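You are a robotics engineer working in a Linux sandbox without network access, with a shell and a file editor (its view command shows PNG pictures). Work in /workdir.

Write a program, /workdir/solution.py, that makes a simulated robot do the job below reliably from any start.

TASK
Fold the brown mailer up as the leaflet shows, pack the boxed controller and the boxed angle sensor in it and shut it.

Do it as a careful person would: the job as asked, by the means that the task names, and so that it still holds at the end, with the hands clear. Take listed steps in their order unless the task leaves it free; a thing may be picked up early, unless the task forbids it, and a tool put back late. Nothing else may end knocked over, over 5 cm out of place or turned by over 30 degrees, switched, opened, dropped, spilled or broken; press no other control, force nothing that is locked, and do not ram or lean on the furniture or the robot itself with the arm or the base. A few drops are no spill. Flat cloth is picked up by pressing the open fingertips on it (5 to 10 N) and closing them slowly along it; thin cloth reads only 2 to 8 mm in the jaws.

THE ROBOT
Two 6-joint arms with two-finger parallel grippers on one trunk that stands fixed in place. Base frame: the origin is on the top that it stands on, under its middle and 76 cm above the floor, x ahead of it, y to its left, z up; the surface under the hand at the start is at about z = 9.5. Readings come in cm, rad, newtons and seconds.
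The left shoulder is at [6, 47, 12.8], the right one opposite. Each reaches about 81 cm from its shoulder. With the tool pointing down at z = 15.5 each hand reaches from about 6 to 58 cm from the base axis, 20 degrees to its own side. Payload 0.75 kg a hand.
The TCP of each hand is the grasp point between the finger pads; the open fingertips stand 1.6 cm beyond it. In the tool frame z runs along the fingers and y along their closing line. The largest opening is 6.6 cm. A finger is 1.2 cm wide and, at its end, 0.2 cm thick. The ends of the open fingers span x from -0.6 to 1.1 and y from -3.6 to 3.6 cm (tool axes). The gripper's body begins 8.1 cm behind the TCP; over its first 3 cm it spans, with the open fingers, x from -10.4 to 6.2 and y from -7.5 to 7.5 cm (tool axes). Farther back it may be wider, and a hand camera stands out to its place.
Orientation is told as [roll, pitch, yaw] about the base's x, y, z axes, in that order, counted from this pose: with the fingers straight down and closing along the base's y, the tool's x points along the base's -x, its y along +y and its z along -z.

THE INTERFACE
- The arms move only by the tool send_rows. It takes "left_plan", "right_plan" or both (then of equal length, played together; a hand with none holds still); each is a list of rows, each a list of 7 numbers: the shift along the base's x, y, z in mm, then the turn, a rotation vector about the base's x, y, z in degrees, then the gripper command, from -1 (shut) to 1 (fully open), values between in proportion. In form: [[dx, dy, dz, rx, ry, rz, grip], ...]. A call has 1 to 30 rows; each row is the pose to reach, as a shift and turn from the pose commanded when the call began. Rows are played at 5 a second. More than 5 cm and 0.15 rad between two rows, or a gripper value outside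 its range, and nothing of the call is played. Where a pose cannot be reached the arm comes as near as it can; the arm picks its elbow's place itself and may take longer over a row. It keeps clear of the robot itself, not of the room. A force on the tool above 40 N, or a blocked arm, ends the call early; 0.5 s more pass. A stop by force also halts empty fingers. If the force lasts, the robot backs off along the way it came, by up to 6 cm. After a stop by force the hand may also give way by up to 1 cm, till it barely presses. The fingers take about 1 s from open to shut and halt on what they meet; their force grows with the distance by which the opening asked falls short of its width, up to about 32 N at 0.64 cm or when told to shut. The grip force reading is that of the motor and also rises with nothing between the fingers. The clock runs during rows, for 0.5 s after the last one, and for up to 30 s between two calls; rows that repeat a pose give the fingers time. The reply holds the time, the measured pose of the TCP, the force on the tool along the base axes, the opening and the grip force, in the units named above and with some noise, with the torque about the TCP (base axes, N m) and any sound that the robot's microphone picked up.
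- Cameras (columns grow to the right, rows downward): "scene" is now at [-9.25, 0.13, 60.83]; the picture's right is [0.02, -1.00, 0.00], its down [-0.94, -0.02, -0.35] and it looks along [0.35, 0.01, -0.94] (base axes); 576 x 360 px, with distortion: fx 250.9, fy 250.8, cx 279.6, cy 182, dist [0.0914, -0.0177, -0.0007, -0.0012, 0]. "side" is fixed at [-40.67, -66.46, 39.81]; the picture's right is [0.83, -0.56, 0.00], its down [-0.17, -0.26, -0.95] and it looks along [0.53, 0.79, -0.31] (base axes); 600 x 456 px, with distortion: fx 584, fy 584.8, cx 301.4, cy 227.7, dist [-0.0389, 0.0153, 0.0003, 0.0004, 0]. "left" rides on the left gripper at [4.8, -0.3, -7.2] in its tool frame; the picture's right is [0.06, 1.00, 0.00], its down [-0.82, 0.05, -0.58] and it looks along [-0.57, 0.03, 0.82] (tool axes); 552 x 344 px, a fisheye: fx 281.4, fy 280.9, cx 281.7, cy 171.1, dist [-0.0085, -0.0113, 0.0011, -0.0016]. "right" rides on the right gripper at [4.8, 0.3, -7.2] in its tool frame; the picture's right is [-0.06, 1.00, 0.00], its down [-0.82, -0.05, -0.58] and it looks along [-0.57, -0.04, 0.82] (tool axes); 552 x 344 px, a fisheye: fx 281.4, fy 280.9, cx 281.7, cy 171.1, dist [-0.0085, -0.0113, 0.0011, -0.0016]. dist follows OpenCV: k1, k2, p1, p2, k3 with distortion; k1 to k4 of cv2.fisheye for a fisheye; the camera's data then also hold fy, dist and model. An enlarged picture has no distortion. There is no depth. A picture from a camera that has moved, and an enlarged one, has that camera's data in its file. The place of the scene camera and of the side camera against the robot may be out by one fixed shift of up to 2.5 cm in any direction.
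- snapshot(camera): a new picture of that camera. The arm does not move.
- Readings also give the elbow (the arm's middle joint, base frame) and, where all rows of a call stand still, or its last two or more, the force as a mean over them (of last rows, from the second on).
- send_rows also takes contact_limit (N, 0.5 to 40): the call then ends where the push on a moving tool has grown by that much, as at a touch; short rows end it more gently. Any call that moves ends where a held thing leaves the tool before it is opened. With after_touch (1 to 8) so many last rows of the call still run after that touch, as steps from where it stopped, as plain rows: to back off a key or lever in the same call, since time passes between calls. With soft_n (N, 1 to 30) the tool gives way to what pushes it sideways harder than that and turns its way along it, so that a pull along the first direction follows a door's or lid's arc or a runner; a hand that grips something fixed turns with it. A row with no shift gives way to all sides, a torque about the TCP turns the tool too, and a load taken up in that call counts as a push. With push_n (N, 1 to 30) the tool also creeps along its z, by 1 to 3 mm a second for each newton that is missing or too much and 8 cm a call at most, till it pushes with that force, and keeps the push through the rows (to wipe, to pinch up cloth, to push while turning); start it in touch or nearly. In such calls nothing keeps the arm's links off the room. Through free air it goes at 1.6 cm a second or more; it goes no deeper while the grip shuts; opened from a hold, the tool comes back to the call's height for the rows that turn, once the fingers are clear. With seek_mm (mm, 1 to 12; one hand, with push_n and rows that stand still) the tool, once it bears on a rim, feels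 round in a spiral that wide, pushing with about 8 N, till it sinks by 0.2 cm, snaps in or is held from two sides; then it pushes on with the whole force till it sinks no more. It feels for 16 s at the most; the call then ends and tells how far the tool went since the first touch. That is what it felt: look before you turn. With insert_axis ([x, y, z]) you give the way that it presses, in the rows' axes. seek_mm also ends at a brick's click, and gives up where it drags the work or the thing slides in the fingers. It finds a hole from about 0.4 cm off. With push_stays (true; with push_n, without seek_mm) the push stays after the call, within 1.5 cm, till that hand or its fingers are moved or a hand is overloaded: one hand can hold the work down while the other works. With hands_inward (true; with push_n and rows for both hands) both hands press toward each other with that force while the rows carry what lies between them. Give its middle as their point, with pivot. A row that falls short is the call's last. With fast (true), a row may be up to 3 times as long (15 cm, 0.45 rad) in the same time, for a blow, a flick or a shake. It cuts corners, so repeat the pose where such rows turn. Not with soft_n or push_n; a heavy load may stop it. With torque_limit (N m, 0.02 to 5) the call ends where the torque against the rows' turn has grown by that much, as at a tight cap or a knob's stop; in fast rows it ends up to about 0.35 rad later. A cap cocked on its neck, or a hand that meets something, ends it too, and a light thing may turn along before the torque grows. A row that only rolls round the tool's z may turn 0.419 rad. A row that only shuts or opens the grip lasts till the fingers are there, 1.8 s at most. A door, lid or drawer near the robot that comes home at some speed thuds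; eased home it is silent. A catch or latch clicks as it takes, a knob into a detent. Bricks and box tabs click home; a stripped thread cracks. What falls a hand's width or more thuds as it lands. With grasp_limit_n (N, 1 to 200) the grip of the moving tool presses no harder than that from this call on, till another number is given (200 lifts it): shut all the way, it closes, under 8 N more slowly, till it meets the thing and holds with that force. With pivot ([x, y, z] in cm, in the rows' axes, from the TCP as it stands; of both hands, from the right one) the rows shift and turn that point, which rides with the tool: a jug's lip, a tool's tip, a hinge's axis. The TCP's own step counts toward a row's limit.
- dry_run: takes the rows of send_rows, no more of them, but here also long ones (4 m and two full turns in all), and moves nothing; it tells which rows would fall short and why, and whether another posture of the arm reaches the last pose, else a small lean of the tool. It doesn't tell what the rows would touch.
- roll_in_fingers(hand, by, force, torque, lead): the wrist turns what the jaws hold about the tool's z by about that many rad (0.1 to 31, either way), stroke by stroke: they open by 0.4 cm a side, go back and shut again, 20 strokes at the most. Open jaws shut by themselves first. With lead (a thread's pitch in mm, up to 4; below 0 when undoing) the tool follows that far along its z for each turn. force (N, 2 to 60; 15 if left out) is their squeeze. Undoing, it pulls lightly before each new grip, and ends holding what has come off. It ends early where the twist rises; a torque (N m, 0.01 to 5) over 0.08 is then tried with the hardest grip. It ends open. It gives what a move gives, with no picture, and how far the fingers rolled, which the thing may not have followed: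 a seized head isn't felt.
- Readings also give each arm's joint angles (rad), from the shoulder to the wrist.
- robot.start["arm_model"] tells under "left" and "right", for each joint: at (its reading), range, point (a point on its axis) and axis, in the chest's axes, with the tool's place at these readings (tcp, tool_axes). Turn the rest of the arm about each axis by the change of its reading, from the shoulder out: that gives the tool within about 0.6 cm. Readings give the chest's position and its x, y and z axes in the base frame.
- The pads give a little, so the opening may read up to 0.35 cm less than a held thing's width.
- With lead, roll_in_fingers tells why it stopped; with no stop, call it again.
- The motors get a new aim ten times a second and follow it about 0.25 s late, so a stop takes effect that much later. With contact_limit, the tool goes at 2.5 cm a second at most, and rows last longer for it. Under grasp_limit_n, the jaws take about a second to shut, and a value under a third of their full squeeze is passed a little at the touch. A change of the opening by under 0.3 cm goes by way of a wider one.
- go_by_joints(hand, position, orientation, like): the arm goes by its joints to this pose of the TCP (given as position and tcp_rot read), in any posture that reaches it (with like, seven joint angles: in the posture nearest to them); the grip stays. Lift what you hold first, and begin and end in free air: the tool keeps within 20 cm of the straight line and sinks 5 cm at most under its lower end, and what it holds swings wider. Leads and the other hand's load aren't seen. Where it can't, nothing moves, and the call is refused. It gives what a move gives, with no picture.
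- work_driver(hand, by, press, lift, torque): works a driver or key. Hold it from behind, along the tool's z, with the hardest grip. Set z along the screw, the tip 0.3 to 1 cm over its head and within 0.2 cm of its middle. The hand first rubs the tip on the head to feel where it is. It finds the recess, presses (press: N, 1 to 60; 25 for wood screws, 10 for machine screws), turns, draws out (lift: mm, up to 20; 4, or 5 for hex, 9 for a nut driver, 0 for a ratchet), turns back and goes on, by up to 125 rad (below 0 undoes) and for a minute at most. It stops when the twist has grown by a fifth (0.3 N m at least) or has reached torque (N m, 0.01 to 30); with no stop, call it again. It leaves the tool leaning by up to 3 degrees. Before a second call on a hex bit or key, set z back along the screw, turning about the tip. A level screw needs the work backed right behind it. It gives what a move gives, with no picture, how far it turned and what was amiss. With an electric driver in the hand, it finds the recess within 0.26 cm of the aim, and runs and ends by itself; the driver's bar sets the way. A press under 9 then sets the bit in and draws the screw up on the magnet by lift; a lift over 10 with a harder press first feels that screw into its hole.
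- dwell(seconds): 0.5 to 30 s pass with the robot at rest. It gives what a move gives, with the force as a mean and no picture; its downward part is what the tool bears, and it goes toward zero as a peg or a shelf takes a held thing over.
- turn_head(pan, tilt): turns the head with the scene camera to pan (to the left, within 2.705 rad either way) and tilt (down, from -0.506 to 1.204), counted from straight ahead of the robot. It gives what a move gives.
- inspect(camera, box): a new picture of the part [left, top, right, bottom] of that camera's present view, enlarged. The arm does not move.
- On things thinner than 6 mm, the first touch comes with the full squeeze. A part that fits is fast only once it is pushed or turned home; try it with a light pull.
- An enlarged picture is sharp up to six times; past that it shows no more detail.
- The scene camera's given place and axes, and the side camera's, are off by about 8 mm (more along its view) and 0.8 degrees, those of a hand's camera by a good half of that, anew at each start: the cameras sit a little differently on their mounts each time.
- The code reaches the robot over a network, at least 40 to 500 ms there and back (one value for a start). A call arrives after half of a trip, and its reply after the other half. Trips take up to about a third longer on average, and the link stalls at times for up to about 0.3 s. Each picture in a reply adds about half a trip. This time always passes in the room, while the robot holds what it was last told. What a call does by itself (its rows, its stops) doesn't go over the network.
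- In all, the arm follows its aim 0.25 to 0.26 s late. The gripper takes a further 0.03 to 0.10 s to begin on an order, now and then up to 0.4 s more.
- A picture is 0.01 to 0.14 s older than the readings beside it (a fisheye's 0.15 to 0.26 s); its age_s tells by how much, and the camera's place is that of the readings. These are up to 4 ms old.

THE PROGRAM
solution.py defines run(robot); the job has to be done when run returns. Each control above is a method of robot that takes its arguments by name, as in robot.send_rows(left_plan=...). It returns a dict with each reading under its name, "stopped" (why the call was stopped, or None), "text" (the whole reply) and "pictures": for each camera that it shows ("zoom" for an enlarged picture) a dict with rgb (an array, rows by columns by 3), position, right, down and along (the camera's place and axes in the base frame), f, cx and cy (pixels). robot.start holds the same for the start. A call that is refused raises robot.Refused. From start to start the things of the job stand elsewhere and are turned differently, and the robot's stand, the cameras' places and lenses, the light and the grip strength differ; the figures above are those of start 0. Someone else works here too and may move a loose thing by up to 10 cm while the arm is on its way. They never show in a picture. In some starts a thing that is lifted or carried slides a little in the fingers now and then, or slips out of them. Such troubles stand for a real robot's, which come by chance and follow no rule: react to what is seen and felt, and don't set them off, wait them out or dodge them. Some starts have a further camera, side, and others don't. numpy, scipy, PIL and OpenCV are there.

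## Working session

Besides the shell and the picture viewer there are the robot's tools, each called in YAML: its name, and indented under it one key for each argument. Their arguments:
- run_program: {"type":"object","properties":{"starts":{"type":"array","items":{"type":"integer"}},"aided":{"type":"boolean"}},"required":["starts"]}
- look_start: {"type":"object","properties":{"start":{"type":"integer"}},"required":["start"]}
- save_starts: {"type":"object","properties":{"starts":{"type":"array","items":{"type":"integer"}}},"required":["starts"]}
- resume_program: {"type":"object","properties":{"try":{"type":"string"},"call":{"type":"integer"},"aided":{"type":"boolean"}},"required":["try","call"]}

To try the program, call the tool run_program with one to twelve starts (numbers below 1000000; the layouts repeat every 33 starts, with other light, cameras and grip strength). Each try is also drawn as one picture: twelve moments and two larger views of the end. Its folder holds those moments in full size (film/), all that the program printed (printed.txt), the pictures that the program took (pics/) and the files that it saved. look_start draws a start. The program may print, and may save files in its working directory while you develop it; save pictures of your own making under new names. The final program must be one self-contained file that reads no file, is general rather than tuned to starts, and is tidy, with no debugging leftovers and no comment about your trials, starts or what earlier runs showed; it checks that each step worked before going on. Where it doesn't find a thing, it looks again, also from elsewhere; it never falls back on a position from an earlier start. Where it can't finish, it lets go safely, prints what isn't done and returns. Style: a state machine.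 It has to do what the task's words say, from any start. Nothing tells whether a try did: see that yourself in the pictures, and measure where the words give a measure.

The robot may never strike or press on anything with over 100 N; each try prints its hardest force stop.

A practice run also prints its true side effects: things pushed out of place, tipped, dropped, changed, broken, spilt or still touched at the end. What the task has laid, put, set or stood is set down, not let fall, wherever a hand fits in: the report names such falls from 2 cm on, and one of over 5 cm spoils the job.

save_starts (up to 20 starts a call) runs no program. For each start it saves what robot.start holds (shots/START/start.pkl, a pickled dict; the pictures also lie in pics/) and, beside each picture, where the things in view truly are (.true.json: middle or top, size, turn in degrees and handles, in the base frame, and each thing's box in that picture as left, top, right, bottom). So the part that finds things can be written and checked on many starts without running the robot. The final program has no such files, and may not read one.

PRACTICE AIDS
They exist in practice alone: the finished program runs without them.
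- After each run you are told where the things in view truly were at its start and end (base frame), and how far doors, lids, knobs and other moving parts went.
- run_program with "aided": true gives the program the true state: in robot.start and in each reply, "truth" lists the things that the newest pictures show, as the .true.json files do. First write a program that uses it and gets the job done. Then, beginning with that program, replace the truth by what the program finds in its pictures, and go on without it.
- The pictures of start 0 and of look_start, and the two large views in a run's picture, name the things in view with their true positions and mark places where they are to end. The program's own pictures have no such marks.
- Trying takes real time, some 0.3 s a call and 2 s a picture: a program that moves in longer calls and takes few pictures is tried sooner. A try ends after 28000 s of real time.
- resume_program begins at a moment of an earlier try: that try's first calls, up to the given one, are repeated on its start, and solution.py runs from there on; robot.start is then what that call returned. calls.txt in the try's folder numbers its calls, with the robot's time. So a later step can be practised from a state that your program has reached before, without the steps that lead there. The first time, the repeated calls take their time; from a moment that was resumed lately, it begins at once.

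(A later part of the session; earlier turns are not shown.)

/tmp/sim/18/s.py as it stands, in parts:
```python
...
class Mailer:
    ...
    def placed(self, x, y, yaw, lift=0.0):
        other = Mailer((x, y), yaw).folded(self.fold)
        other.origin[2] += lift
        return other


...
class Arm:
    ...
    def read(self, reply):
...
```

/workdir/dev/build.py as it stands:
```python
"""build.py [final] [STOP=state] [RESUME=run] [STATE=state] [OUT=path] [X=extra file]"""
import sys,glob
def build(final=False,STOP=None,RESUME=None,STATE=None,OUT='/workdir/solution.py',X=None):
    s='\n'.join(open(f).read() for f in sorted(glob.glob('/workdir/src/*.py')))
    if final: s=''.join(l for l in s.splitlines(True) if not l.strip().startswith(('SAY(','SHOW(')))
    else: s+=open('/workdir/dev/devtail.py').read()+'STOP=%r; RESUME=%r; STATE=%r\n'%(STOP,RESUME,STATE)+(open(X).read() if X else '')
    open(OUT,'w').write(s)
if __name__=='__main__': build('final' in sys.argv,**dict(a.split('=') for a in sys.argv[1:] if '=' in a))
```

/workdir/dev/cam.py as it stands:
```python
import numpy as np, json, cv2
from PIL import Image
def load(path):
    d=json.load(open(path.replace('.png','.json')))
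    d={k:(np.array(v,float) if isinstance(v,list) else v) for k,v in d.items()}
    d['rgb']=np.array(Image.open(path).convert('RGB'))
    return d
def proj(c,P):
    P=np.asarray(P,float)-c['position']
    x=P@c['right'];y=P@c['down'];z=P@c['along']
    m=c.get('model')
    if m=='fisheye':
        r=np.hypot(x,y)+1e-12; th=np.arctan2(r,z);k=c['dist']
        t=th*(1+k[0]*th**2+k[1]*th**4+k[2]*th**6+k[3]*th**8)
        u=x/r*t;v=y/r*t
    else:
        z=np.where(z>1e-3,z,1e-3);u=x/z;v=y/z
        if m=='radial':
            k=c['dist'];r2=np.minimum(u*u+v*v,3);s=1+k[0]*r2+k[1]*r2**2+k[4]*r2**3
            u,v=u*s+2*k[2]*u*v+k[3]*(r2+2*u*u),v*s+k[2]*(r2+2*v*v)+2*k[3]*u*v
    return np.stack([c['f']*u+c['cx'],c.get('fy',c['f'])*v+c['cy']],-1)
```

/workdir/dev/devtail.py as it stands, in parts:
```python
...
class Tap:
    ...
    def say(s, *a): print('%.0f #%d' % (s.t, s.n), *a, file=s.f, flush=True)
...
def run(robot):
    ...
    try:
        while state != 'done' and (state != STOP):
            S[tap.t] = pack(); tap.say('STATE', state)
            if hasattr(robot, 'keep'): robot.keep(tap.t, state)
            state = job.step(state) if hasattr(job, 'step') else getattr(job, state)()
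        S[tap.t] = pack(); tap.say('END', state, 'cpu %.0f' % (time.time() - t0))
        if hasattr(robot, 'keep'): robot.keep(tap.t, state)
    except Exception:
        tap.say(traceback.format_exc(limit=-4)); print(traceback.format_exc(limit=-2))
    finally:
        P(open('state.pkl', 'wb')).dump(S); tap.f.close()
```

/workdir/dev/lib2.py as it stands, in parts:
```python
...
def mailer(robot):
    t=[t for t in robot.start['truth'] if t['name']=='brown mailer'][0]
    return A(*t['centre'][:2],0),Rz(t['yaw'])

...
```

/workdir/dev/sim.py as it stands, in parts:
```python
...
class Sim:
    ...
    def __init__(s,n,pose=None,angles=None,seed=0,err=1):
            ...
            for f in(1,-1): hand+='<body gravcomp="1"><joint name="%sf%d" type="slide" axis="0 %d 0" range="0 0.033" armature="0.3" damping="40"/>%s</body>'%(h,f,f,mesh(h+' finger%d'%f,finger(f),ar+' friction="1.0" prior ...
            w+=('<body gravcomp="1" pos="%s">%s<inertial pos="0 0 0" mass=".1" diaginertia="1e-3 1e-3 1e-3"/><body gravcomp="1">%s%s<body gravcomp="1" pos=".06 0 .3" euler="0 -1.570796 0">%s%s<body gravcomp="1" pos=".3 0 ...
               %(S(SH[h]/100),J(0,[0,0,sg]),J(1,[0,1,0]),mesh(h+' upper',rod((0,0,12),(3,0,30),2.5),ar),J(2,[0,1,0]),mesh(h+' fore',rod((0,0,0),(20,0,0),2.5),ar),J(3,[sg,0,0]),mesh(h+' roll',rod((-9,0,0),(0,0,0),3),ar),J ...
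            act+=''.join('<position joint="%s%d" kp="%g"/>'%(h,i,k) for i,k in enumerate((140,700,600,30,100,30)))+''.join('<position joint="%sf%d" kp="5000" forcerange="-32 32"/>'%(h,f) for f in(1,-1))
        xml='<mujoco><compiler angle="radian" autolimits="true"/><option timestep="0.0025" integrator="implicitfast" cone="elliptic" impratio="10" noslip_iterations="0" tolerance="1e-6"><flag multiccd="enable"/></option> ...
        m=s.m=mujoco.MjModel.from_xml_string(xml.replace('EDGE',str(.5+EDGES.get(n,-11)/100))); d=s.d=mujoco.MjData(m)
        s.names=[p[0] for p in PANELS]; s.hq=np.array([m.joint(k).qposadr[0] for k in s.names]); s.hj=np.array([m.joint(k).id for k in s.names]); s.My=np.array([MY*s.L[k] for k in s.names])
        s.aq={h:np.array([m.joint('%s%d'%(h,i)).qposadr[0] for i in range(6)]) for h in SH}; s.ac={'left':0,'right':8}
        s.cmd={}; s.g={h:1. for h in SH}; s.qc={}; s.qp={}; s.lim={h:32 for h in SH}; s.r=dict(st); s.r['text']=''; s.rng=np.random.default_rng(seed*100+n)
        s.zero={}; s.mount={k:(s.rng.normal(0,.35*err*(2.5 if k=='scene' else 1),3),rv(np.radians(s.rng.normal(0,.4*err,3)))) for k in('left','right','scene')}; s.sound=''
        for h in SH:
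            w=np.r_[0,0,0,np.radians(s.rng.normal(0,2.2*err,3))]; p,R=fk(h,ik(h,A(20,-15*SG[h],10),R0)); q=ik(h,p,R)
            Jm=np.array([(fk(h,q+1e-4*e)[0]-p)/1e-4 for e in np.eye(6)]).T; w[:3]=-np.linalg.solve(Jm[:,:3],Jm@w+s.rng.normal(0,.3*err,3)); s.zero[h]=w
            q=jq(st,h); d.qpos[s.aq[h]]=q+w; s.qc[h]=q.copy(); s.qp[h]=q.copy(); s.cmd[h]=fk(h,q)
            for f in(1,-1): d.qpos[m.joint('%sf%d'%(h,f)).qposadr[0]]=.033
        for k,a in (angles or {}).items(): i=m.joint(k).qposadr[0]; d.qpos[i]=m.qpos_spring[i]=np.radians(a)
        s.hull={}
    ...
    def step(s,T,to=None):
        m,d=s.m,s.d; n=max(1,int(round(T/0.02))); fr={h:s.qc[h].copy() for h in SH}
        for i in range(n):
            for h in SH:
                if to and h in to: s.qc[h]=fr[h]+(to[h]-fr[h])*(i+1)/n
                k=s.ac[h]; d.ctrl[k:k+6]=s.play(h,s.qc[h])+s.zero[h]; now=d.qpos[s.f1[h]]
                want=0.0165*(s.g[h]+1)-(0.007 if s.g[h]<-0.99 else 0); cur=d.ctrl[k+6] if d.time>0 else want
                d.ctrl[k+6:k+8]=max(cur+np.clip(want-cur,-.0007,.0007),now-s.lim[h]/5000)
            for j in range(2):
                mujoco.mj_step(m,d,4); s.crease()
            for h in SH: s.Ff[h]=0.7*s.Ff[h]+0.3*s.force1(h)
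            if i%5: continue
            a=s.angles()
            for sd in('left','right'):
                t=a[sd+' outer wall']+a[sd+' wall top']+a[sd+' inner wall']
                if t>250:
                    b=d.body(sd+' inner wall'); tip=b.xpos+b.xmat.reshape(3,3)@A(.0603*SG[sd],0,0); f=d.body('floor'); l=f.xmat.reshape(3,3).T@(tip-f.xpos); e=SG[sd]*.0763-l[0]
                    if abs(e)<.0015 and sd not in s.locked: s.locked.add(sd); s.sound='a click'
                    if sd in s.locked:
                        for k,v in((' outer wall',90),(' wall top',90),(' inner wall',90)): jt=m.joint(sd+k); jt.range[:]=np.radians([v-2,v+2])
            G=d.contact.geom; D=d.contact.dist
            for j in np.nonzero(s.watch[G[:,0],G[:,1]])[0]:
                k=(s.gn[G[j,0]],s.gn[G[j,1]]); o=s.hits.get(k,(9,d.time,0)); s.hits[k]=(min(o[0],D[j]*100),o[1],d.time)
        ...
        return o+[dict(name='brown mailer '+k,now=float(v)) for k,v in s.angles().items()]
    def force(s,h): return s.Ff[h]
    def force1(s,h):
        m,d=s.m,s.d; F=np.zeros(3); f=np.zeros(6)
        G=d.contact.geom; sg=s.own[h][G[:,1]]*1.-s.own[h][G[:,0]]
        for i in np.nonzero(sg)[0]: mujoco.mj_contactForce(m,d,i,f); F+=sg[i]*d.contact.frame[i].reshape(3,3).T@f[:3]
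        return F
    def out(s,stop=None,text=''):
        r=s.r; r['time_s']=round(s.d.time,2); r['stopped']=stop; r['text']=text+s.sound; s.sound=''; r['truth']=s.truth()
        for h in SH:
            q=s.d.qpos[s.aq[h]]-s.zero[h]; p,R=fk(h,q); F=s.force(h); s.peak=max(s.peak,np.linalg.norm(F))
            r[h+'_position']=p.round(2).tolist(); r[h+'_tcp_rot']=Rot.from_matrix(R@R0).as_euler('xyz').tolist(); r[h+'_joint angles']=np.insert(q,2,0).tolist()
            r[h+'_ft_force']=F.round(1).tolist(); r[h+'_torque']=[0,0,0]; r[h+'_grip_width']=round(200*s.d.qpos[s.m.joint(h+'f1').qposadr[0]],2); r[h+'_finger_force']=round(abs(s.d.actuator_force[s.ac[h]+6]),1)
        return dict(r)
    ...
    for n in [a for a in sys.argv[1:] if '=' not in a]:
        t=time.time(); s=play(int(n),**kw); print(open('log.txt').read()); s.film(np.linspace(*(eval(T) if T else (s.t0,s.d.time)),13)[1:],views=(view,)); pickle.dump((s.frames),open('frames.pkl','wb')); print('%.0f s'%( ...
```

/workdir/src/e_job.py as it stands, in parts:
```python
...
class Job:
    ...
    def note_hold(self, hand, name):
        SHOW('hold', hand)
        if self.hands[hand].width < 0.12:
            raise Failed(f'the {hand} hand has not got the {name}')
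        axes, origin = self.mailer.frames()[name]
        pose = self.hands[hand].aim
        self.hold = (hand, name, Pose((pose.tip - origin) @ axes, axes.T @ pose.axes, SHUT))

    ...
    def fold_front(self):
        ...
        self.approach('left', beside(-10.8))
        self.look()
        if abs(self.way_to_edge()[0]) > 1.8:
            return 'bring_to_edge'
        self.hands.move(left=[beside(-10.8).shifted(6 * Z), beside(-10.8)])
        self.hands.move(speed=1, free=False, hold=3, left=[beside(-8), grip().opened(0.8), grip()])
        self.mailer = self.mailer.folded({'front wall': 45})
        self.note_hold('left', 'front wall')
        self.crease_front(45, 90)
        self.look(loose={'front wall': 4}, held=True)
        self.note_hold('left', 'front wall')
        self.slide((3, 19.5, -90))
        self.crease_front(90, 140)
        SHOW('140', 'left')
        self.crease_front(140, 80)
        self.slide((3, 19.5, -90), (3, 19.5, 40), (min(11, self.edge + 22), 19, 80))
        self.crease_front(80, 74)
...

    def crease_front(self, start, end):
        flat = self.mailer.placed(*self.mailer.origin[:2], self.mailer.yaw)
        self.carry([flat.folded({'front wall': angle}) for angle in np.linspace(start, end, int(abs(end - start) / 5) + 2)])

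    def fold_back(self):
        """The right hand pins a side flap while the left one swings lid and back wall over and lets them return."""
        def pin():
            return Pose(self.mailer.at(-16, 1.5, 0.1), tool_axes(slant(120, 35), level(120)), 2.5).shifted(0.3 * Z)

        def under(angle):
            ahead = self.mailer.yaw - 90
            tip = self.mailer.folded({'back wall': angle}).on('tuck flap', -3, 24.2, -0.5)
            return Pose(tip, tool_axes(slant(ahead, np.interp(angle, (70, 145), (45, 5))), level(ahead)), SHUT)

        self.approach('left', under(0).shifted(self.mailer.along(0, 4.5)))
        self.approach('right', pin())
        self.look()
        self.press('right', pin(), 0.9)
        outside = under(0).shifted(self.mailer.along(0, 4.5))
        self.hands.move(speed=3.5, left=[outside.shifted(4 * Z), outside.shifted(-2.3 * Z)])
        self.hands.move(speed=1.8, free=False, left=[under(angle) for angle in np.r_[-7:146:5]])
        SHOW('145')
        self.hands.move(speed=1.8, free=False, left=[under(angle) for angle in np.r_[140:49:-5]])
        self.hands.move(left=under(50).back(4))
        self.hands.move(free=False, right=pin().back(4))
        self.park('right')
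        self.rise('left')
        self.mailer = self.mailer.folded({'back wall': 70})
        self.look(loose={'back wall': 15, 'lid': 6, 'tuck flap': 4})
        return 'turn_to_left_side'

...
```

```bash
cd /workdir && python3 - <<'E'
s=open('src/e_job.py').read()
s=s.replace("""        pose = self.hands[hand].aim
        self.hold =""","""        pose = self.hands[hand].pose
        self.hold =""")
s=s.replace("self.crease_front(45, 90)","self.crease_front(45, 90, 0.6)")
s=s.replace("""    def crease_front(self, start, end):
        flat = self.mailer.placed(*self.mailer.origin[:2], self.mailer.yaw)""","""    def crease_front(self, start, end, lift=0.1):
        flat = self.mailer.placed(*self.mailer.origin[:2], self.mailer.yaw, lift)""")
open('src/e_job.py','w').write(s)
E
python3 dev/build.py STOP=turn_to_left_side; python3 dev/sim.py 18 resume=fold_front stop=turn_to_right_side
```

```text
Traceback (most recent call last):
  File "/tmp/sim/18/s.py", line 862, in take_hold
    self.note_hold(hand, name)
    ~~~~~~~~~~~~~~^^^^^^^^^^^^
  File "/tmp/sim/18/s.py", line 867, in note_hold
    raise Failed(f'the {hand} hand has not got the {name}')
Failed: the left hand has not got the front wall

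start 18 t 122 peak 23 {'name': 'brown mailer', 'centre': [12.4, 18.3, 0.2], 'yaw': 78.2, 'tilt': 0} {'front wall': 72.7, 'back wall': 68.1} set()
  near ('postclamp', 'left rail') gap 1.00  t 72.2-72.7
  near ('post', 'left rail') gap 1.49  t 72.2-83.7
  near ('postclamp', 'right rail') gap -0.00  t 90.2-107.7
  near ('postfoot', 'right finger1') gap 0.48  t 90.4-107.6
49 #36 resumed 48.54 fold_front
49 #36 STATE fold_front
52 #39   look 409 0.99 at [-2.72 19.42  0.1 ] yaw -69.7 err [ 0.08  0.02 -0.  ] -0.0 tilt 0
57 #41   hold l tip [-10.46  19.63   3.07] err [ 0.27 -0.03  0.39] rot [ 0.01 -1.09 -0.31] F [-1.   0.7  8.6] w 0.25
60 #43   look 276 0.99 at [-2.14 19.3   0.29] yaw -70.2 err [ 0.06 -0.    0.19] -0.1 tilt 0 FW 90/89
60 #43   hold l tip [-7.81 20.46  4.78] err [ 0.04 -0.14  0.33] rot [-0.35 -0.12 -0.19] F [-1.3  1.4 15.4] w 0.16
64 #45   140 l tip [ 1.45 22.41  3.26] err [-0.04 -0.08  0.1 ] rot [0.02 0.25 0.3 ] F [ 5.6 -0.3  2.1] w 0.07
81 #52   look 414 0.99 at [11.35 18.84  0.1 ] yaw 80.3 err [0.05 0.04 0.  ] -0.1 tilt 0 FW 72/72
81 #52 STATE fold_back
89 #57   look 372 0.99 at [11.36 18.84  0.1 ] yaw 80.3 err [ 0.06  0.04 -0.  ] -0.1 tilt 0 FW 72/72
92 #59   press r tip [7.2  3.71 0.41] err [0.01 0.39 0.82] rot [ 1.    0.54 -0.38] F [ 0.6 -5.2 14.5] w 2.52
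102 #62   145 l tip [20.99 14.1  12.12] err [-0.04 -0.05  0.02] rot [-0.09  0.04 -0.02] F [-0.2 -0.3  1. ] w -0.0
102 #62   145 r tip [7.46 3.79 0.42] err [0.26 0.47 0.83] rot [ 1.1   0.63 -1.08] F [ 3.5 -4.7 13.9] w 2.49
114 #69   look 326 0.98 at [12.37 18.33  0.1 ] yaw 78.4 err [ 0.07  0.03 -0.  ] -0.0 tilt 0 FW 72/72 BW 69/69
114 #69 STATE turn_to_left_side
118 #72   look 328 0.98 at [12.36 18.33  0.1 ] yaw 78.3 err [0.06 0.03 0.  ] -0.1 tilt 0 FW 72/72 BW 69/69
122 #74   hold l tip [17.58 14.2   3.24] err [ 0.09 -0.01  0.04] rot [-0.08 -0.08  0.12] F [-7.7  2.4  3.2] w -0.0
122 #74 Traceback (most recent call last):
  File "/tmp/sim/18/s.py", line 1171, in run
    state = job.step(state) if hasattr(job, 'step') else getattr(job, state)()
                                                         ~~~~~~~~~~~~~~~~~~~^^
  File "/tmp/sim/18/s.py", line 1002, in turn_to_left_side
    self.take_hold('left', 'front wall', -3, -1)
    ~~~~~~~~~~~~~~^^^^^^^^^^^^^^^^^^^^^^^^^^^^^^
  File "/tmp/sim/18/s.py", line 862, in take_hold
    self.note_hold(hand, name)
    ~~~~~~~~~~~~~~^^^^^^^^^^^^
  File "/tmp/sim/18/s.py", line 867, in note_hold
    raise Failed(f'the {hand} hand has not got the {name}')
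Failed: the left hand has not got the front wall


27 s
```

run_program:
  starts: [18,6]
  aided: true

```text
start 18: the program ran to its end; ended at 0 s after 0 calls; force stops 0; side effects: none; picture: runs/030_start18/film.png
truly, at the start (base frame, cm): brown mailer middle [10.4, 21.0, 0.1], turned -68.0 degrees; boxed controller middle [8.6, -22.5, 1.4], turned -96.0 degrees; brown mailer inside top [10.8, 21.2, 0.3], turned -68.0 degrees; boxed angle sensor middle [-0.1, -21.6, 1.4], turned -96.0 degrees; red battery lead middle [34.3, -5.0, 12.0]; red crocodile clip middle [40.9, -7.8, 20.3], turned -85.0 degrees; lead battery middle [44.3, -8.1, 14.9], turned -85.0 degrees; brown mailer right inner wall middle [17.2, 4.3, 0.1], turned to -0.0 degrees (shut 90.0, open 0.0); red motor switch middle [28.8, -21.0, 11.8], turned to 12.0 degrees (shut -12.0, open 12.0); brown mailer right wall top middle [15.9, 7.3, 0.1], turned to -0.0 degrees (shut 90.0, open 0.0); black switch box middle [28.8, -21.0, 10.5], turned -90.0 degrees; brown mailer right back ear middle [21.4, 14.7, 0.1], turned to 0.0 degrees (shut 90.0, open 0.0); brown mailer right lid wing middle [28.7, 18.1, 0.1], turned to 0.0 degrees (shut 90.0, open 0.0); grey usb cable middle [49.0, -1.1, 4.1]; brown mailer right outer wall middle [14.6, 10.5, 0.1], turned to -0.0 degrees (shut 90.0, open 0.0); black battery lead middle [40.1, -22.7, 13.5]
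truly, at the end (base frame, cm): brown mailer middle [10.4, 21.0, 0.1], turned -68.0 degrees; boxed controller middle [8.6, -22.5, 1.4], turned -96.0 degrees; brown mailer inside top [10.8, 21.2, 0.3], turned -68.0 degrees; boxed angle sensor middle [-0.1, -21.6, 1.4], turned -96.0 degrees; red battery lead middle [34.3, -5.0, 12.0]; red crocodile clip middle [40.9, -7.8, 20.3], turned -85.0 degrees; lead battery middle [44.3, -8.1, 14.9], turned -85.0 degrees; brown mailer right inner wall middle [17.2, 4.3, 0.1], turned to -0.0 degrees (shut 90.0, open 0.0); red motor switch middle [28.8, -21.0, 11.8], turned to 12.0 degrees (shut -12.0, open 12.0); brown mailer right wall top middle [15.9, 7.3, 0.1], turned to -0.0 degrees (shut 90.0, open 0.0); black switch box middle [28.8, -21.0, 10.5], turned -90.0 degrees; brown mailer right back ear middle [21.4, 14.7, 0.1], turned to 0.0 degrees (shut 90.0, open 0.0); brown mailer right lid wing middle [28.7, 18.1, 0.1], turned to 0.0 degrees (shut 90.0, open 0.0); grey usb cable middle [49.0, -1.1, 4.1]; brown mailer right outer wall middle [14.6, 10.5, 0.1], turned to -0.0 degrees (shut 90.0, open 0.0); black battery lead middle [40.1, -22.7, 13.5]
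truly, parts that move: brown mailer right inner wall turns from 90 (shut) to 0 (open) degrees: -0 at the start, -0 to -0 on the way, -0 at the end; red motor switch turns from -12 (shut) to 12 (open) degrees: 12 at the start, 12 to 12 on the way, 12 at the end; brown mailer right wall top turns from 90 (shut) to 0 (open) degrees: -0 at the start, -0 to -0 on the way, -0 at the end; brown mailer right back ear turns from 90 (shut) to 0 (open) degrees: 0 at the start, 0 to 0 on the way, 0 at the end; brown mailer right lid wing turns from 90 (shut) to 0 (open) degrees: 0 at the start, 0 to 0 on the way, 0 at the end; brown mailer right outer wall turns from 90 (shut) to 0 (open) degrees: -0 at the start, -0 to -0 on the way, -0 at the end
Traceback (most recent call last):
  File "solution.py", line 1170, in run
    if hasattr(robot, 'keep'): robot.keep(tap.t, state)
                               ~~~~~~~~~~^^^^^^^^^^^^^^
TypeError: Robot.__getattr__.<locals>.call() takes 0 positional arguments but 2 were given

start 6: the program ran to its end; ended at 0 s after 0 calls; force stops 0; side effects: none; picture: runs/030_start6/film.png
truly, at the start (base frame, cm): brown mailer middle [10.2, 20.3, 0.1], turned -81.0 degrees; boxed controller middle [19.2, -19.4, 1.4], turned -35.0 degrees; brown mailer inside top [10.6, 20.3, 0.3], turned -81.0 degrees; boxed angle sensor middle [14.2, -26.6, 1.4], turned -35.0 degrees; red crocodile clip middle [40.9, -7.8, 20.3], turned -85.0 degrees; red battery lead middle [34.3, -5.0, 12.0]; lead battery middle [44.3, -8.1, 14.9], turned -85.0 degrees; mailer leaflet middle [48.7, 32.6, 13.3], turned -86.0 degrees; red motor switch middle [28.8, -21.0, 11.8], turned to 12.0 degrees (shut -12.0, open 12.0); black battery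 lead middle [40.1, -22.7, 13.5]; black switch box middle [28.8, -21.0, 10.5], turned -90.0 degrees; grey usb plug middle [47.6, -19.5, 11.7], turned 75.0 degrees; grey usb cable middle [49.0, -1.1, 4.1]; loose-ended white wire middle [40.4, -27.4, 12.0]; blue controller board middle [46.9, -24.5, 14.4], turned 57.0 degrees; thin red wire middle [42.2, -27.9, 11.8]
truly, at the end (base frame, cm): brown mailer middle [10.2, 20.3, 0.1], turned -81.0 degrees; boxed controller middle [19.2, -19.4, 1.4], turned -35.0 degrees; brown mailer inside top [10.6, 20.3, 0.3], turned -81.0 degrees; boxed angle sensor middle [14.2, -26.6, 1.4], turned -35.0 degrees; red crocodile clip middle [40.9, -7.8, 20.3], turned -85.0 degrees; red battery lead middle [34.3, -5.0, 12.0]; lead battery middle [44.3, -8.1, 14.9], turned -85.0 degrees; mailer leaflet middle [48.7, 32.6, 13.3], turned -86.0 degrees; red motor switch middle [28.8, -21.0, 11.8], turned to 12.0 degrees (shut -12.0, open 12.0); black battery lead middle [40.1, -22.7, 13.5]; black switch box middle [28.8, -21.0, 10.5], turned -90.0 degrees; grey usb plug middle [47.6, -19.5, 11.7], turned 75.0 degrees; grey usb cable middle [49.0, -1.1, 4.1]; loose-ended white wire middle [40.4, -27.4, 12.0]; blue controller board middle [46.9, -24.5, 14.4], turned 57.0 degrees; thin red wire middle [42.2, -27.9, 11.8]
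truly, parts that move: red motor switch turns from -12 (shut) to 12 (open) degrees: 12 at the start, 12 to 12 on the way, 12 at the end
Traceback (most recent call last):
  File "solution.py", line 1170, in run
    if hasattr(robot, 'keep'): robot.keep(tap.t, state)
                               ~~~~~~~~~~^^^^^^^^^^^^^^
TypeError: Robot.__getattr__.<locals>.call() takes 0 positional arguments but 2 were given
```

```bash
cd /workdir && sed -i "s/hasattr(robot, 'keep')/hasattr(type(robot), 'keep')/" dev/devtail.py && sed -i "s/priority=\"1\" condim=\"4\"/priority=\"1\" condim=\"4\" solimp=\"0.998 0.9995 0.001\"/" dev/sim.py && python3 dev/build.py STOP=turn_to_left_side; python3 dev/sim.py 18 resume=fold_front stop=turn_to_right_side
```

```text
Traceback (most recent call last):
  File "/tmp/sim/18/s.py", line 596, in move
    self.play({hand: poses[first:first + 30] for hand, poses in rows.items()}, free, fast)
    ~~~~~~~~~^^^^^^^^^^^^^^^^^^^^^^^^^^^^^^^^^^^^^^^^^^^^^^^^^^^^^^^^^^^^^^^^^^^^^^^^^^^^^
  File "/tmp/sim/18/s.py", line 615, in play
    raise Failed(f'the move was stopped: {reply["stopped"]}')
Failed: the move was stopped: force

start 18 t 65 peak 27 {'name': 'brown mailer', 'centre': [5.0, 19.4, 0.1], 'yaw': -89.9, 'tilt': 0} {'front wall': 44.2} set()
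  near ('back wall', 'left rail') gap -0.05  t 64.6-65.4
  near ('table', 'left rail') gap 0.15  t 64.7-65.0
49 #36 resumed 48.54 fold_front
49 #36 STATE fold_front
52 #39   look 409 0.99 at [-2.72 19.42  0.1 ] yaw -69.7 err [ 0.08  0.02 -0.  ] -0.0 tilt 0
57 #41   hold l tip [-10.58  19.63   2.76] err [ 0.15 -0.02  0.08] rot [ 0.03 -0.41 -0.03] F [0.6 0.3 1. ] w 0.59
60 #43   look 296 0.96 at [ 0.58 20.56 -0.09] yaw -70.0 err [-0.02 -0.04 -0.19] -0.2 tilt 0 FW 56/50
60 #43   hold l tip [-8.56 20.43  4.51] err [-0.42 -0.1   0.2 ] rot [-0.36  0.69  0.  ] F [-3.7 -1.2  8.7] w 0.47
65 #45 Traceback (most recent call last):
  File "/tmp/sim/18/s.py", line 970, in crease_front
    self.carry([flat.folded({'front wall': angle}) for angle in np.linspace(start, end, int(abs(end - start) / 5) + 2)])
    ~~~~~~~~~~^^^^^^^^^^^^^^^^^^^^^^^^^^^^^^^^^^^^^^^^^^^^^^^^^^^^^^^^^^^^^^^^^^^^^^^^^^^^^^^^^^^^^^^^^^^^^^^^^^^^^^^^^^
  File "/tmp/sim/18/s.py", line 879, in carry
    self.hands.move(speed=speed, free=False, **{self.hold[0]: [self.holding(mailer) for mailer in path]})
    ~~~~~~~~~~~~~~~^^^^^^^^^^^^^^^^^^^^^^^^^^^^^^^^^^^^^^^^^^^^^^^^^^^^^^^^^^^^^^^^^^^^^^^^^^^^^^^^^^^^^^
  File "/tmp/sim/18/s.py", line 596, in move
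    self.play({hand: poses[first:first + 30] for hand, poses in rows.items()}, free, fast)
    ~~~~~~~~~^^^^^^^^^^^^^^^^^^^^^^^^^^^^^^^^^^^^^^^^^^^^^^^^^^^^^^^^^^^^^^^^^^^^^^^^^^^^^
  File "/tmp/sim/18/s.py", line 615, in play
    raise Failed(f'the move was stopped: {reply["stopped"]}')
Failed: the move was stopped: force


7 s
```

run_program:
  starts: [18]
  aided: true

```text
start 18: the program ran to its end; ended at 161 s after 78 calls; force stops 0; side effects: none; picture: runs/031_start18/film.png
truly, at the start (base frame, cm): brown mailer middle [10.4, 21.0, 0.1], turned -68.0 degrees; boxed controller middle [8.6, -22.5, 1.4], turned -96.0 degrees; brown mailer inside top [10.8, 21.2, 0.3], turned -68.0 degrees; boxed angle sensor middle [-0.1, -21.6, 1.4], turned -96.0 degrees; red battery lead middle [34.3, -5.0, 12.0]; red crocodile clip middle [40.9, -7.8, 20.3], turned -85.0 degrees; lead battery middle [44.3, -8.1, 14.9], turned -85.0 degrees; brown mailer right inner wall middle [17.2, 4.3, 0.1], turned to -0.0 degrees (shut 90.0, open 0.0); red motor switch middle [28.8, -21.0, 11.8], turned to 12.0 degrees (shut -12.0, open 12.0); brown mailer right wall top middle [15.9, 7.3, 0.1], turned to -0.0 degrees (shut 90.0, open 0.0); black switch box middle [28.8, -21.0, 10.5], turned -90.0 degrees; brown mailer right back ear middle [21.4, 14.7, 0.1], turned to 0.0 degrees (shut 90.0, open 0.0); brown mailer right lid wing middle [28.7, 18.1, 0.1], turned to 0.0 degrees (shut 90.0, open 0.0); grey usb cable middle [49.0, -1.1, 4.1]; brown mailer right outer wall middle [14.6, 10.5, 0.1], turned to -0.0 degrees (shut 90.0, open 0.0); black battery lead middle [40.1, -22.7, 13.5]
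truly, at the end (base frame, cm): brown mailer middle [12.6, 18.9, 0.1], turned 77.0 degrees; boxed controller middle [8.6, -22.5, 1.4], turned -96.0 degrees; brown mailer inside top [12.2, 19.0, 0.3], turned 77.0 degrees; boxed angle sensor middle [-0.1, -21.6, 1.4], turned -96.0 degrees; brown mailer tuck flap middle [-0.1, 21.8, 16.8], turned to 1.4 degrees (shut 90.0, open 0.0); brown mailer lid middle [3.1, 21.1, 10.0], turned to 0.9 degrees (shut 90.0, open 0.0); brown mailer left lid wing middle [0.9, 11.8, 10.0], turned to 0.2 degrees (shut 90.0, open 0.0); red motor switch middle [28.8, -21.0, 11.8], turned to 12.0 degrees (shut -12.0, open 12.0); black switch box middle [28.8, -21.0, 10.5], turned -90.0 degrees; red battery lead middle [34.3, -5.0, 12.0]; brown mailer right lid wing middle [5.2, 30.4, 10.0], turned to 0.2 degrees (shut 90.0, open 0.0); red crocodile clip middle [40.9, -7.8, 20.3], turned -85.0 degrees; brown mailer left inner wall middle [8.5, 1.3, 0.1], turned to 0.1 degrees (shut 90.0, open 0.0); brown mailer left front ear middle [16.1, 7.8, 2.9], turned to -0.1 degrees (shut 90.0, open 0.0); brown mailer back wall middle [6.4, 20.3, 2.9], turned to 63.3 degrees (shut 90.0, open 0.0); brown mailer left back ear middle [4.3, 10.5, 2.8], turned to 0.1 degrees (shut 90.0, open 0.0)
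truly, parts that move: brown mailer right inner wall turns from 90 (shut) to 0 (open) degrees: -0 at the start, -0 to -0 on the way, 0 at the end; red motor switch turns from -12 (shut) to 12 (open) degrees: 12 at the start, 12 to 12 on the way, 12 at the end; brown mailer right wall top turns from 90 (shut) to 0 (open) degrees: -0 at the start, -0 to -0 on the way, 0 at the end; brown mailer right back ear turns from 90 (shut) to 0 (open) degrees: 0 at the start, 0 to 0.2 on the way, 0.1 at the end; brown mailer right lid wing turns from 90 (shut) to 0 (open) degrees: 0 at the start, 0 to 0.2 on the way, 0.2 at the end; brown mailer right outer wall turns from 90 (shut) to 0 (open) degrees: -0 at the start, -0 to 0.2 on the way, 0.2 at the end; brown mailer right front ear turns from 90 (shut) to 0 (open) degrees: -0 at the start, -0.2 to -0 on the way, -0.2 at the end; brown mailer back wall turns from 90 (shut) to 0 (open) degrees: -0 at the start, -0 to 134.6 on the way, 63.3 at the end
```

```bash
cd /workdir && cat runs/031_start18/log.txt | cut -c1-220
```

```text
0 #0 STATE wake
7 #5 STATE survey
52 #26   look 397 0.96 at [ 9.6  20.96  0.1 ] yaw -67.0 err [-0.8  -0.04  0.  ] 1.0 tilt 0
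52 #27 STATE bring_to_edge
59 #30   look 371 0.95 at [ 9.6  20.95  0.1 ] yaw -67.1 err [-0.8  -0.05  0.  ] 0.9 tilt 0
64 #32   press l tip [12.84 22.21  0.19] err [ 0.02 -0.11  0.24] rot [-0.28 -0.29 -0.31] F [-0.8  1.2 14.4] w 0.0
67 #33   dragged l tip [ 2.   20.76  0.26] err [ 0.41 -0.28  0.3 ] rot [-0.75 -0.69 -0.48] F [ 5.7  3.2 10.3] w 0.0
70 #36   look 310 0.88 at [ 0.21 19.65  0.1 ] yaw -69.5 err [-0.69 -0.25  0.  ] 0.5 tilt 0
70 #36 STATE bring_to_edge
73 #39   look 292 0.87 at [ 0.2  19.63  0.1 ] yaw -69.5 err [-0.7  -0.27  0.  ] 0.5 tilt 0
78 #41   press l tip [ 3.71 20.76  0.23] err [ 0.23 -0.09  0.28] rot [-0.09 -0.15 -0.23] F [ 1.1  4.3 22.4] w 0.0
80 #42   dragged l tip [ 1.8  20.49  0.25] err [ 0.17 -0.09  0.3 ] rot [-0.34 -0.2  -0.35] F [2.7 3.  4. ] w 0.0
82 #45   look 303 0.88 at [-1.57 19.35  0.1 ] yaw -70.1 err [-0.67 -0.25 -0.  ] 0.9 tilt 0
82 #45 STATE bring_to_edge
82 #45 STATE fold_front
87 #48   look 383 0.93 at [-1.55 19.37  0.1 ] yaw -70.1 err [-0.65 -0.23 -0.  ] 0.9 tilt 0
94 #50   hold l tip [-9.45 19.8   2.64] err [ 0.11  0.14 -0.04] rot [ 0.52 -0.58 -0.29] F [-1.3 -0.5  0.7] w 0.24
97 #52   look 277 0.93 at [-0.95 19.52  0.29] yaw -70.9 err [-0.75 -0.28  0.19] 1.1 tilt 0 FW 90/84
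97 #52   hold l tip [-6.98 20.62  4.42] err [ 0.11 -0.03  0.2 ] rot [ 0.1  -0.7  -0.33] F [-0.9 -1.5  6.6] w 0.2
103 #54   140 l tip [ 0.98 22.46  3.23] err [ 0.03 -0.05  0.01] rot [-0.04 -0.5  -0.44] F [-2.2  2.6  2.1] w 0.2
122 #61   look 383 0.91 at [11.19 19.09  0.1 ] yaw 79.6 err [-0.71 -0.01  0.  ] 0.6 tilt 0 FW 70/70
122 #61 STATE fold_back
132 #66   look 339 0.90 at [11.19 19.08  0.1 ] yaw 79.6 err [-0.71 -0.02 -0.  ] 0.6 tilt 0 FW 70/70
136 #68   press r tip [6.74 3.97 0.34] err [-0.08  0.35  0.74] rot [0.76 0.23 0.06] F [ 0.8 -2.5 10.3] w 2.54
147 #71   145 l tip [20.85 14.08 12.41] err [ 0.2  -0.21  0.12] rot [-0.23 -0.11 -0.14] F [-2.   4.7 -1.1] w 0.04
147 #71   145 r tip [6.88 4.11 0.34] err [0.06 0.49 0.74] rot [ 1.22 -0.08 -0.37] F [ 0.4 -0.3 11. ] w 2.54
160 #78   look 310 0.93 at [11.78 18.89  0.1 ] yaw 78.1 err [-0.82 -0.01 -0.  ] 1.1 tilt 0 FW 70 BW 64/63
160 #78 END turn_to_left_side cpu 189
```

View /workdir/runs/031_start18/film.png

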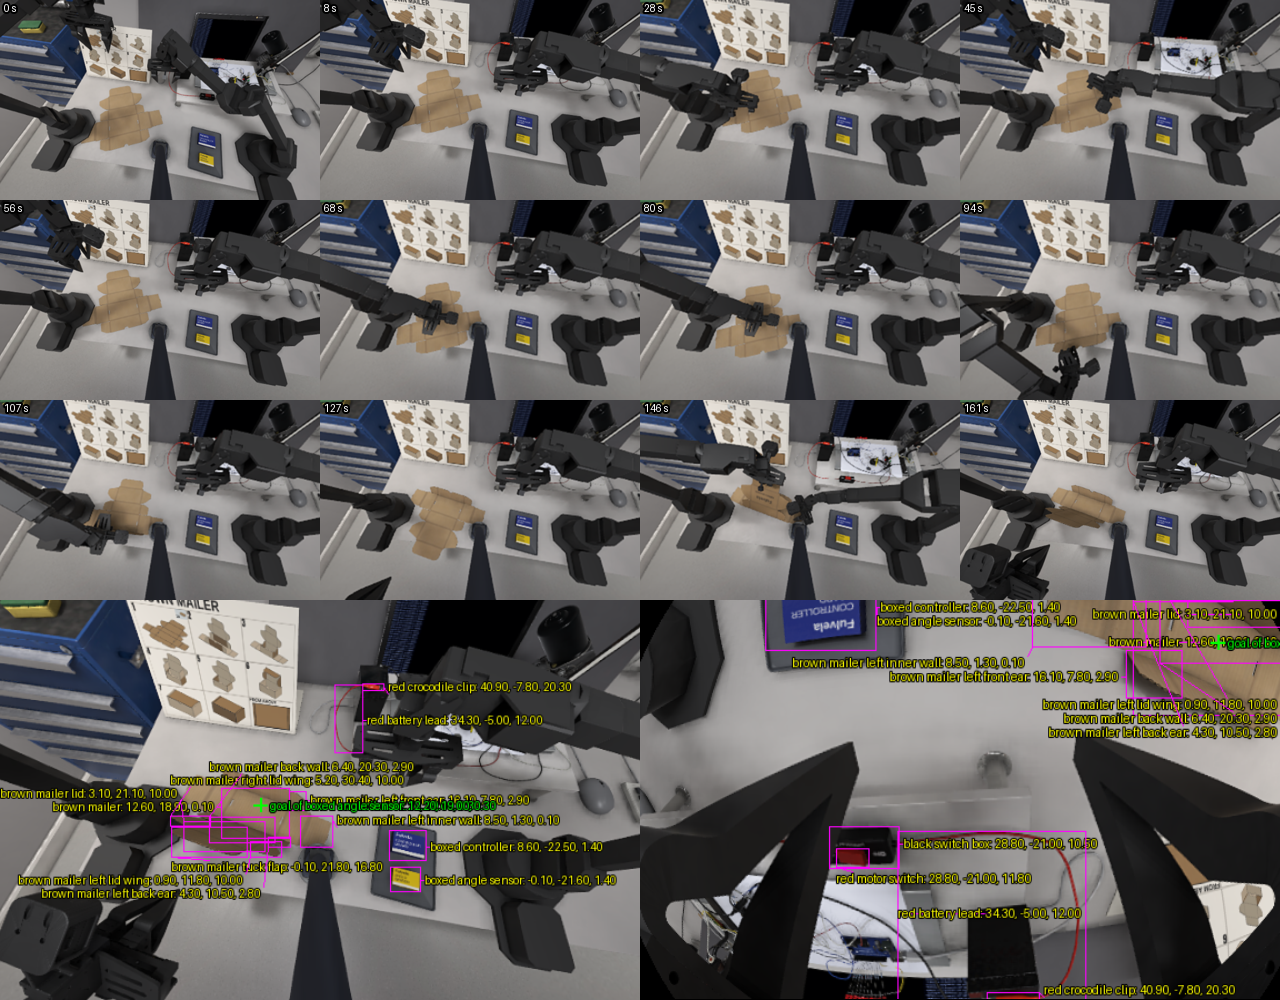

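```bash
cd /workdir && sed -i "s/solimp=\"0.998 0.9995 0.001\"/solimp=\"0.99 0.995 0.0005\"/; s/s.lim={h:32 for h in SH}/s.lim={h:18 for h in SH}/; s/now-s.lim\[h\]\/5000/now-min(18,s.lim[h])\/5000/" dev/sim.py && python3 dev/sim.py 18 resume=fold_front stop=turn_to_right_side 2>&1 | grep -v "^ *[~^]*$" | cut -c1-200
```

```text
Traceback (most recent call last):
  File "/tmp/sim/18/s.py", line 765, in look
    self.mailer = self.eyes.look(self.mailer, **how)
  File "/tmp/sim/18/s.py", line 741, in look
    raise Failed('the mailer is not to be made out in the pictures')
Failed: the mailer is not to be made out in the pictures
start 18 t 118 peak 20 {'name': 'brown mailer', 'centre': [14.9, 18.0, 0.3], 'yaw': 75.8, 'tilt': 3} {'front wall': 68.4, 'back wall': 2.7} set()
  near ('postclamp', 'left rail') gap 0.00  t 71.2-72.9
  near ('post', 'left rail') gap 0.08  t 71.4-72.6
  near ('postclamp', 'right rail') gap 0.76  t 90.3-107.5
  near ('left d405', 'right rail') gap 0.41  t 116.7-116.9
49 #36 resumed 48.54 fold_front
49 #36 STATE fold_front
52 #39   look 409 0.99 at [-2.72 19.42  0.1 ] yaw -69.7 err [ 0.08  0.02 -0.  ] -0.0 tilt 0
57 #41   hold l tip [-10.6   19.63   2.74] err [ 0.13 -0.02  0.06] rot [ 0.03 -0.36 -0.04] F [0.4 0.2 0.7] w 0.84
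60 #43   look 262 0.92 at [-0.86 19.92  0.27] yaw -70.2 err [0.04 0.02 0.17] -0.1 tilt 0 FW 90/70
60 #43   hold l tip [-8.18 20.46  4.44] err [-0.01 -0.08  0.13] rot [-0.2  -0.05 -0.17] F [-0.4 -0.2  7.8] w 0.71
64 #45   140 l tip [ 0.07 22.48  4.29] err [ 0.01  0.   -0.01] rot [ 0.03 -0.04  0.01] F [ 2.2 -0.1  0.2] w 0.12
81 #52   look 432 1.00 at [12.93 18.66  0.1 ] yaw 79.7 err [ 0.03  0.06 -0.  ] 0.0 tilt 0 FW 68/68
81 #52 STATE fold_back
89 #57   look 391 0.99 at [12.92 18.66  0.1 ] yaw 79.7 err [ 0.02  0.06 -0.  ] -0.0 tilt 0 FW 68/68
92 #59   press r tip [8.58 3.58 0.44] err [-0.01  0.4   0.85] rot [ 0.93  0.88 -0.79] F [ 0.4 -7.2 18.2] w 2.53
102 #62   145 l tip [22.57 13.86 12.08] err [ 0.   -0.   -0.01] rot [0.01 0.   0.01] F [-0.  0.  0.] w -0.0
102 #62   145 r tip [8.79 3.71 0.44] err [0.2  0.53 0.85] rot [ 1.17  0.74 -1.23] F [ 1.3 -2.8 15.6] w 2.46
114 #69   look 231 0.62 at [15.01 18.07  0.1 ] yaw 75.9 err [ 0.11  0.07 -0.2 ] 0.1 tilt 3 FW 69/68 BW 58/3
114 #69 STATE turn_to_left_side
118 #72   look 220 0.56 at [14.98 18.07  0.1 ] yaw 75.9 err [ 0.08  0.07 -0.2 ] 0.1 tilt 3 FW 69/68 BW 56/3
118 #74   look 220 0.56 at [14.98 18.07  0.1 ] yaw 75.9 err [ 0.08  0.07 -0.2 ] 0.1 tilt 3 FW 69/68 BW 56/3
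118 #75 Traceback (most recent call last):
  File "/tmp/sim/18/s.py", line 1002, in turn_to_left_side
    self.take_hold('left', 'front wall', -3, -1)
  File "/tmp/sim/18/s.py", line 859, in take_hold
    self.look()
  File "/tmp/sim/18/s.py", line 765, in look
    self.mailer = self.eyes.look(self.mailer, **how)
  File "/tmp/sim/18/s.py", line 741, in look
    raise Failed('the mailer is not to be made out in the pictures')
Failed: the mailer is not to be made out in the pictures
23 s
```

```bash
cd /workdir && sed -i "s/friction=\"1.0\" priority/friction=\"0.7\" priority/; s/solimp=\"0.99 0.995 0.0005\"/solimp=\"0.985 0.995 0.001\"/; s/now-min(18,s.lim\[h\])\/5000/now-min(22,s.lim[h])\/5000/; s/s.lim={h:18 for h in SH}/s.lim={h:32 for h in SH}/; s/qposadr\[0\]\],2); r\[h+'_finger_force'\]/qposadr[0]],2); r[h+'_grip_width']+=0.2*(r[h+'_grip_width']<.1 and s.pinch(h)); r[h+'_finger_force']/" dev/sim.py && python3 - <<'E'
s=open('/workdir/dev/sim.py').read()
s=s.replace("    def force(s,h): return s.Ff[h]\n","    def force(s,h): return s.Ff[h]\n    def pinch(s,h):\n        N=[(s.gn[a],s.gn[b]) for (a,b),x in zip(s.d.contact.geom,s.d.contact.dist) if x<0]\n        return all(any(h+f in p and (p[0] in s.names or p[1] in s.names) for p in N) for f in(' finger1',' finger-1'))\n")
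s=s.replace("print(open('log.txt').read());","print(''.join(l[:190]+'\\n' for l in open('log.txt').read().splitlines() if l.strip(' ~^') and not l.startswith(('    ','  File')) and 'Traceback' not in l and 'resumed' not in l),end='');")
open('/workdir/dev/sim.py','w').write(s)
s=open('/workdir/dev/devtail.py').read()
s=s.replace("tap.say(traceback.format_exc(limit=-4)); print(traceback.format_exc(limit=-2))","tb = traceback.format_exc().splitlines(); m = 'EXC %s | %s' % (tb[-1], ' > '.join(l.split('line ')[1].replace(', in ', ':') for l in tb if l.startswith('  File'))); tap.say(m); hasattr(type(robot), 'keep') or print(m)")
open('/workdir/dev/devtail.py','w').write(s)
E
python3 dev/sim.py 18 resume=fold_front stop=turn_to_right_side
```

```text
start 18 t 114 peak 21 {'name': 'brown mailer', 'centre': [14.5, 18.0, 0.5], 'yaw': 74.7, 'tilt': 5} {'front wall': 77.2, 'back wall': 5.1} set()
  near ('back wall', 'left rail') gap 0.10  t 64.2-65.0
  near ('table', 'left rail') gap 0.31  t 64.3-65.0
  near ('postclamp', 'right rail') gap 0.40  t 90.2-107.6
49 #36 STATE fold_front
52 #39   look 409 0.99 at [-2.72 19.42  0.1 ] yaw -69.7 err [ 0.08  0.02 -0.  ] -0.0 tilt 0
57 #41   hold l tip [-10.53  19.6    2.79] err [ 0.2  -0.05  0.11] rot [ 0.01 -0.54 -0.1 ] F [0.8 0.1 1.5] w 0.44
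60 #43   look 275 0.99 at [-1.36 19.66  0.1 ] yaw -70.2 err [ 0.04  0.06 -0.  ] -0.1 tilt 0 FW 76/74
60 #43   hold l tip [-8.32 20.33  4.64] err [-0.24 -0.18  0.33] rot [-0.53  0.37 -0.23] F [-2.6  0.1 20.9] w 0.55
65 #45   140 l tip [ 1.78 22.47  3.48] err [ 0.01 -0.01 -0.  ] rot [ 0.05 -0.01  0.05] F [-6.3  0.3  3.6] w 0.28
81 #52   look 425 0.99 at [12.34 18.69  0.1 ] yaw 79.8 err [ 0.04 -0.01  0.  ] -0.0 tilt 0 FW 77/77
81 #52 STATE fold_back
89 #57   look 385 0.99 at [12.34 18.68  0.1 ] yaw 79.8 err [ 0.04 -0.02 -0.  ] -0.0 tilt 0 FW 77/77
92 #59   press r tip [8.06 3.62 0.42] err [0.04 0.42 0.83] rot [ 0.96  0.81 -0.84] F [ 0.2 -4.2 13.3] w 2.51
102 #62   145 l tip [21.99 13.89 12.06] err [-0.    0.   -0.02] rot [0.03 0.01 0.01] F [-0.  0.  0.] w 0.0
102 #62   145 r tip [8.16 3.75 0.44] err [0.13 0.55 0.85] rot [ 1.18  0.75 -1.17] F [ 0.8 -1.2 13.6] w 2.48
114 #69   look 180 0.52 at [14.61 17.98  0.1 ] yaw 74.9 err [ 0.11 -0.02 -0.4 ] 0.2 tilt 5 FW 79/77 BW 23/5
114 #71   look 15 0.05 at [10.55 18.12  0.1 ] yaw 105.4 err [-3.95  0.12 -0.4 ] 30.7 tilt 5 FW 77/77 BW 66/5
114 #72 EXC Failed: the mailer is not to be made out in the pictures | 1171:run > 996:fold_back > 765:look > 741:look
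25 s
```

```bash
cd /workdir && sed -i "s/friction=\"0.7\" priority/friction=\"0.9\" priority/; s/ solimp=\"0.985 0.995 0.001\"//; s/now-min(22,s.lim\[h\])\/5000/now-s.lim[h]\/5000/" dev/sim.py && sed -i "s/outside.shifted(-2.3 \* Z)\]/outside.shifted(-3.7 * Z)]/; s/np.r_\[-7:146:5\]/np.r_[-11:150:5]/; s/np.r_\[140:49:-5\]/np.r_[145:49:-5]/" src/e_job.py && python3 dev/sim.py 18 resume=fold_front stop=turn_to_right_side
```

```text
start 18 t 145 peak 24 {'name': 'brown mailer', 'centre': [10.7, 16.3, 0.2], 'yaw': -3.8, 'tilt': 1} {'front wall': 71.6, 'back wall': 70.7, 'left outer wall': 1.9} set()
  near ('postclamp', 'left rail') gap -0.01  t 72.2-128.8
  near ('post', 'left rail') gap -0.00  t 72.2-130.3
  near ('postclamp', 'right rail') gap -0.00  t 90.2-108.5
  near ('postfoot', 'right finger1') gap 0.50  t 90.4-108.4
  near ('post', 'left d405') gap -0.01  t 125.0-144.7
49 #36 STATE fold_front
52 #39   look 409 0.99 at [-2.72 19.42  0.1 ] yaw -69.7 err [ 0.08  0.02 -0.  ] -0.0 tilt 0
57 #41   hold l tip [-10.46  19.63   3.04] err [ 0.27 -0.03  0.36] rot [ 0.01 -1.05 -0.29] F [-0.   1.   7.1] w 0.27
60 #43   look 277 0.99 at [-2.18 19.31  0.25] yaw -70.3 err [0.02 0.01 0.15] -0.1 tilt 0 FW 90/89
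60 #43   hold l tip [-7.83 20.44  4.77] err [ 0.04 -0.15  0.34] rot [-0.38 -0.12 -0.22] F [-2.2  1.6 18. ] w 0.15
64 #45   140 l tip [ 1.49 22.35  3.28] err [-0.02 -0.09  0.09] rot [-0.04  0.22  0.29] F [-2.7  0.9  2.9] w 0.25
81 #52   look 415 0.99 at [11.37 18.76  0.1 ] yaw 80.4 err [ 0.07  0.06 -0.  ] -0.0 tilt 0 FW 72/72
81 #52 STATE fold_back
89 #57   look 373 0.99 at [11.37 18.77  0.1 ] yaw 80.4 err [ 0.07  0.07 -0.  ] -0.0 tilt 0 FW 72/72
92 #59   press r tip [7.24 3.67 0.42] err [0.02 0.42 0.83] rot [ 0.96  0.8  -0.83] F [ 0.6 -5.7 17. ] w 2.51
103 #62   145 l tip [22.18 13.82 10.42] err [-0.06 -0.06  0.01] rot [-0.11  0.07 -0.02] F [-0.3 -0.3  1. ] w 0.2
103 #62   145 r tip [7.38 3.75 0.43] err [0.16 0.51 0.84] rot [ 1.11  0.74 -1.14] F [ 1.1 -2.5 14.3] w 2.49
115 #69   look 309 0.98 at [12.22 18.46  0.1 ] yaw 78.9 err [ 0.02  0.06 -0.  ] -0.0 tilt 0 FW 72/72 BW 72/72
115 #69 STATE turn_to_left_side
119 #72   look 307 0.97 at [12.21 18.45  0.1 ] yaw 78.9 err [0.01 0.05 0.  ] -0.0 tilt 0 FW 72/72 BW 73/72
123 #74   hold l tip [17.42 14.37  3.2 ] err [ 0.04 -0.01  0.01] rot [-0.03 -0.05  0.03] F [-3.   1.2  0.6] w 0.2
131 #77 STATE hold_for_side
137 #82   look 331 0.97 at [10.61 16.33  0.1 ] yaw -4.0 err [ 0.01  0.03 -0.  ] -0.1 tilt 0 FW 72/72 BW 72/72
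140 #84   hold r tip [14.7  10.2   3.25] err [0.01 0.02 0.06] rot [ 0.06  0.02 -0.03] F [ 0.1 -0.4  0.8] w 0.16
141 #85   bear r tip [14.58 10.4   3.09] err [-0.12  0.2   0.53] rot [ 0.62  0.55 -0.33] F [ -0.1 -13.7  17.6] w 0.19
141 #86   look 351 0.96 at [10.61 16.49  0.1 ] yaw -4.1 err [ 0.11 -0.01  0.  ] -0.0 tilt 0 FW 72/72 BW 73/73
141 #86 STATE fold_ears
145 #88 EXC Failed: the move was stopped: force | 1171:run > 1035:fold_ears > 842:approach > 630:travel > 596:move > 615:play
31 s
```

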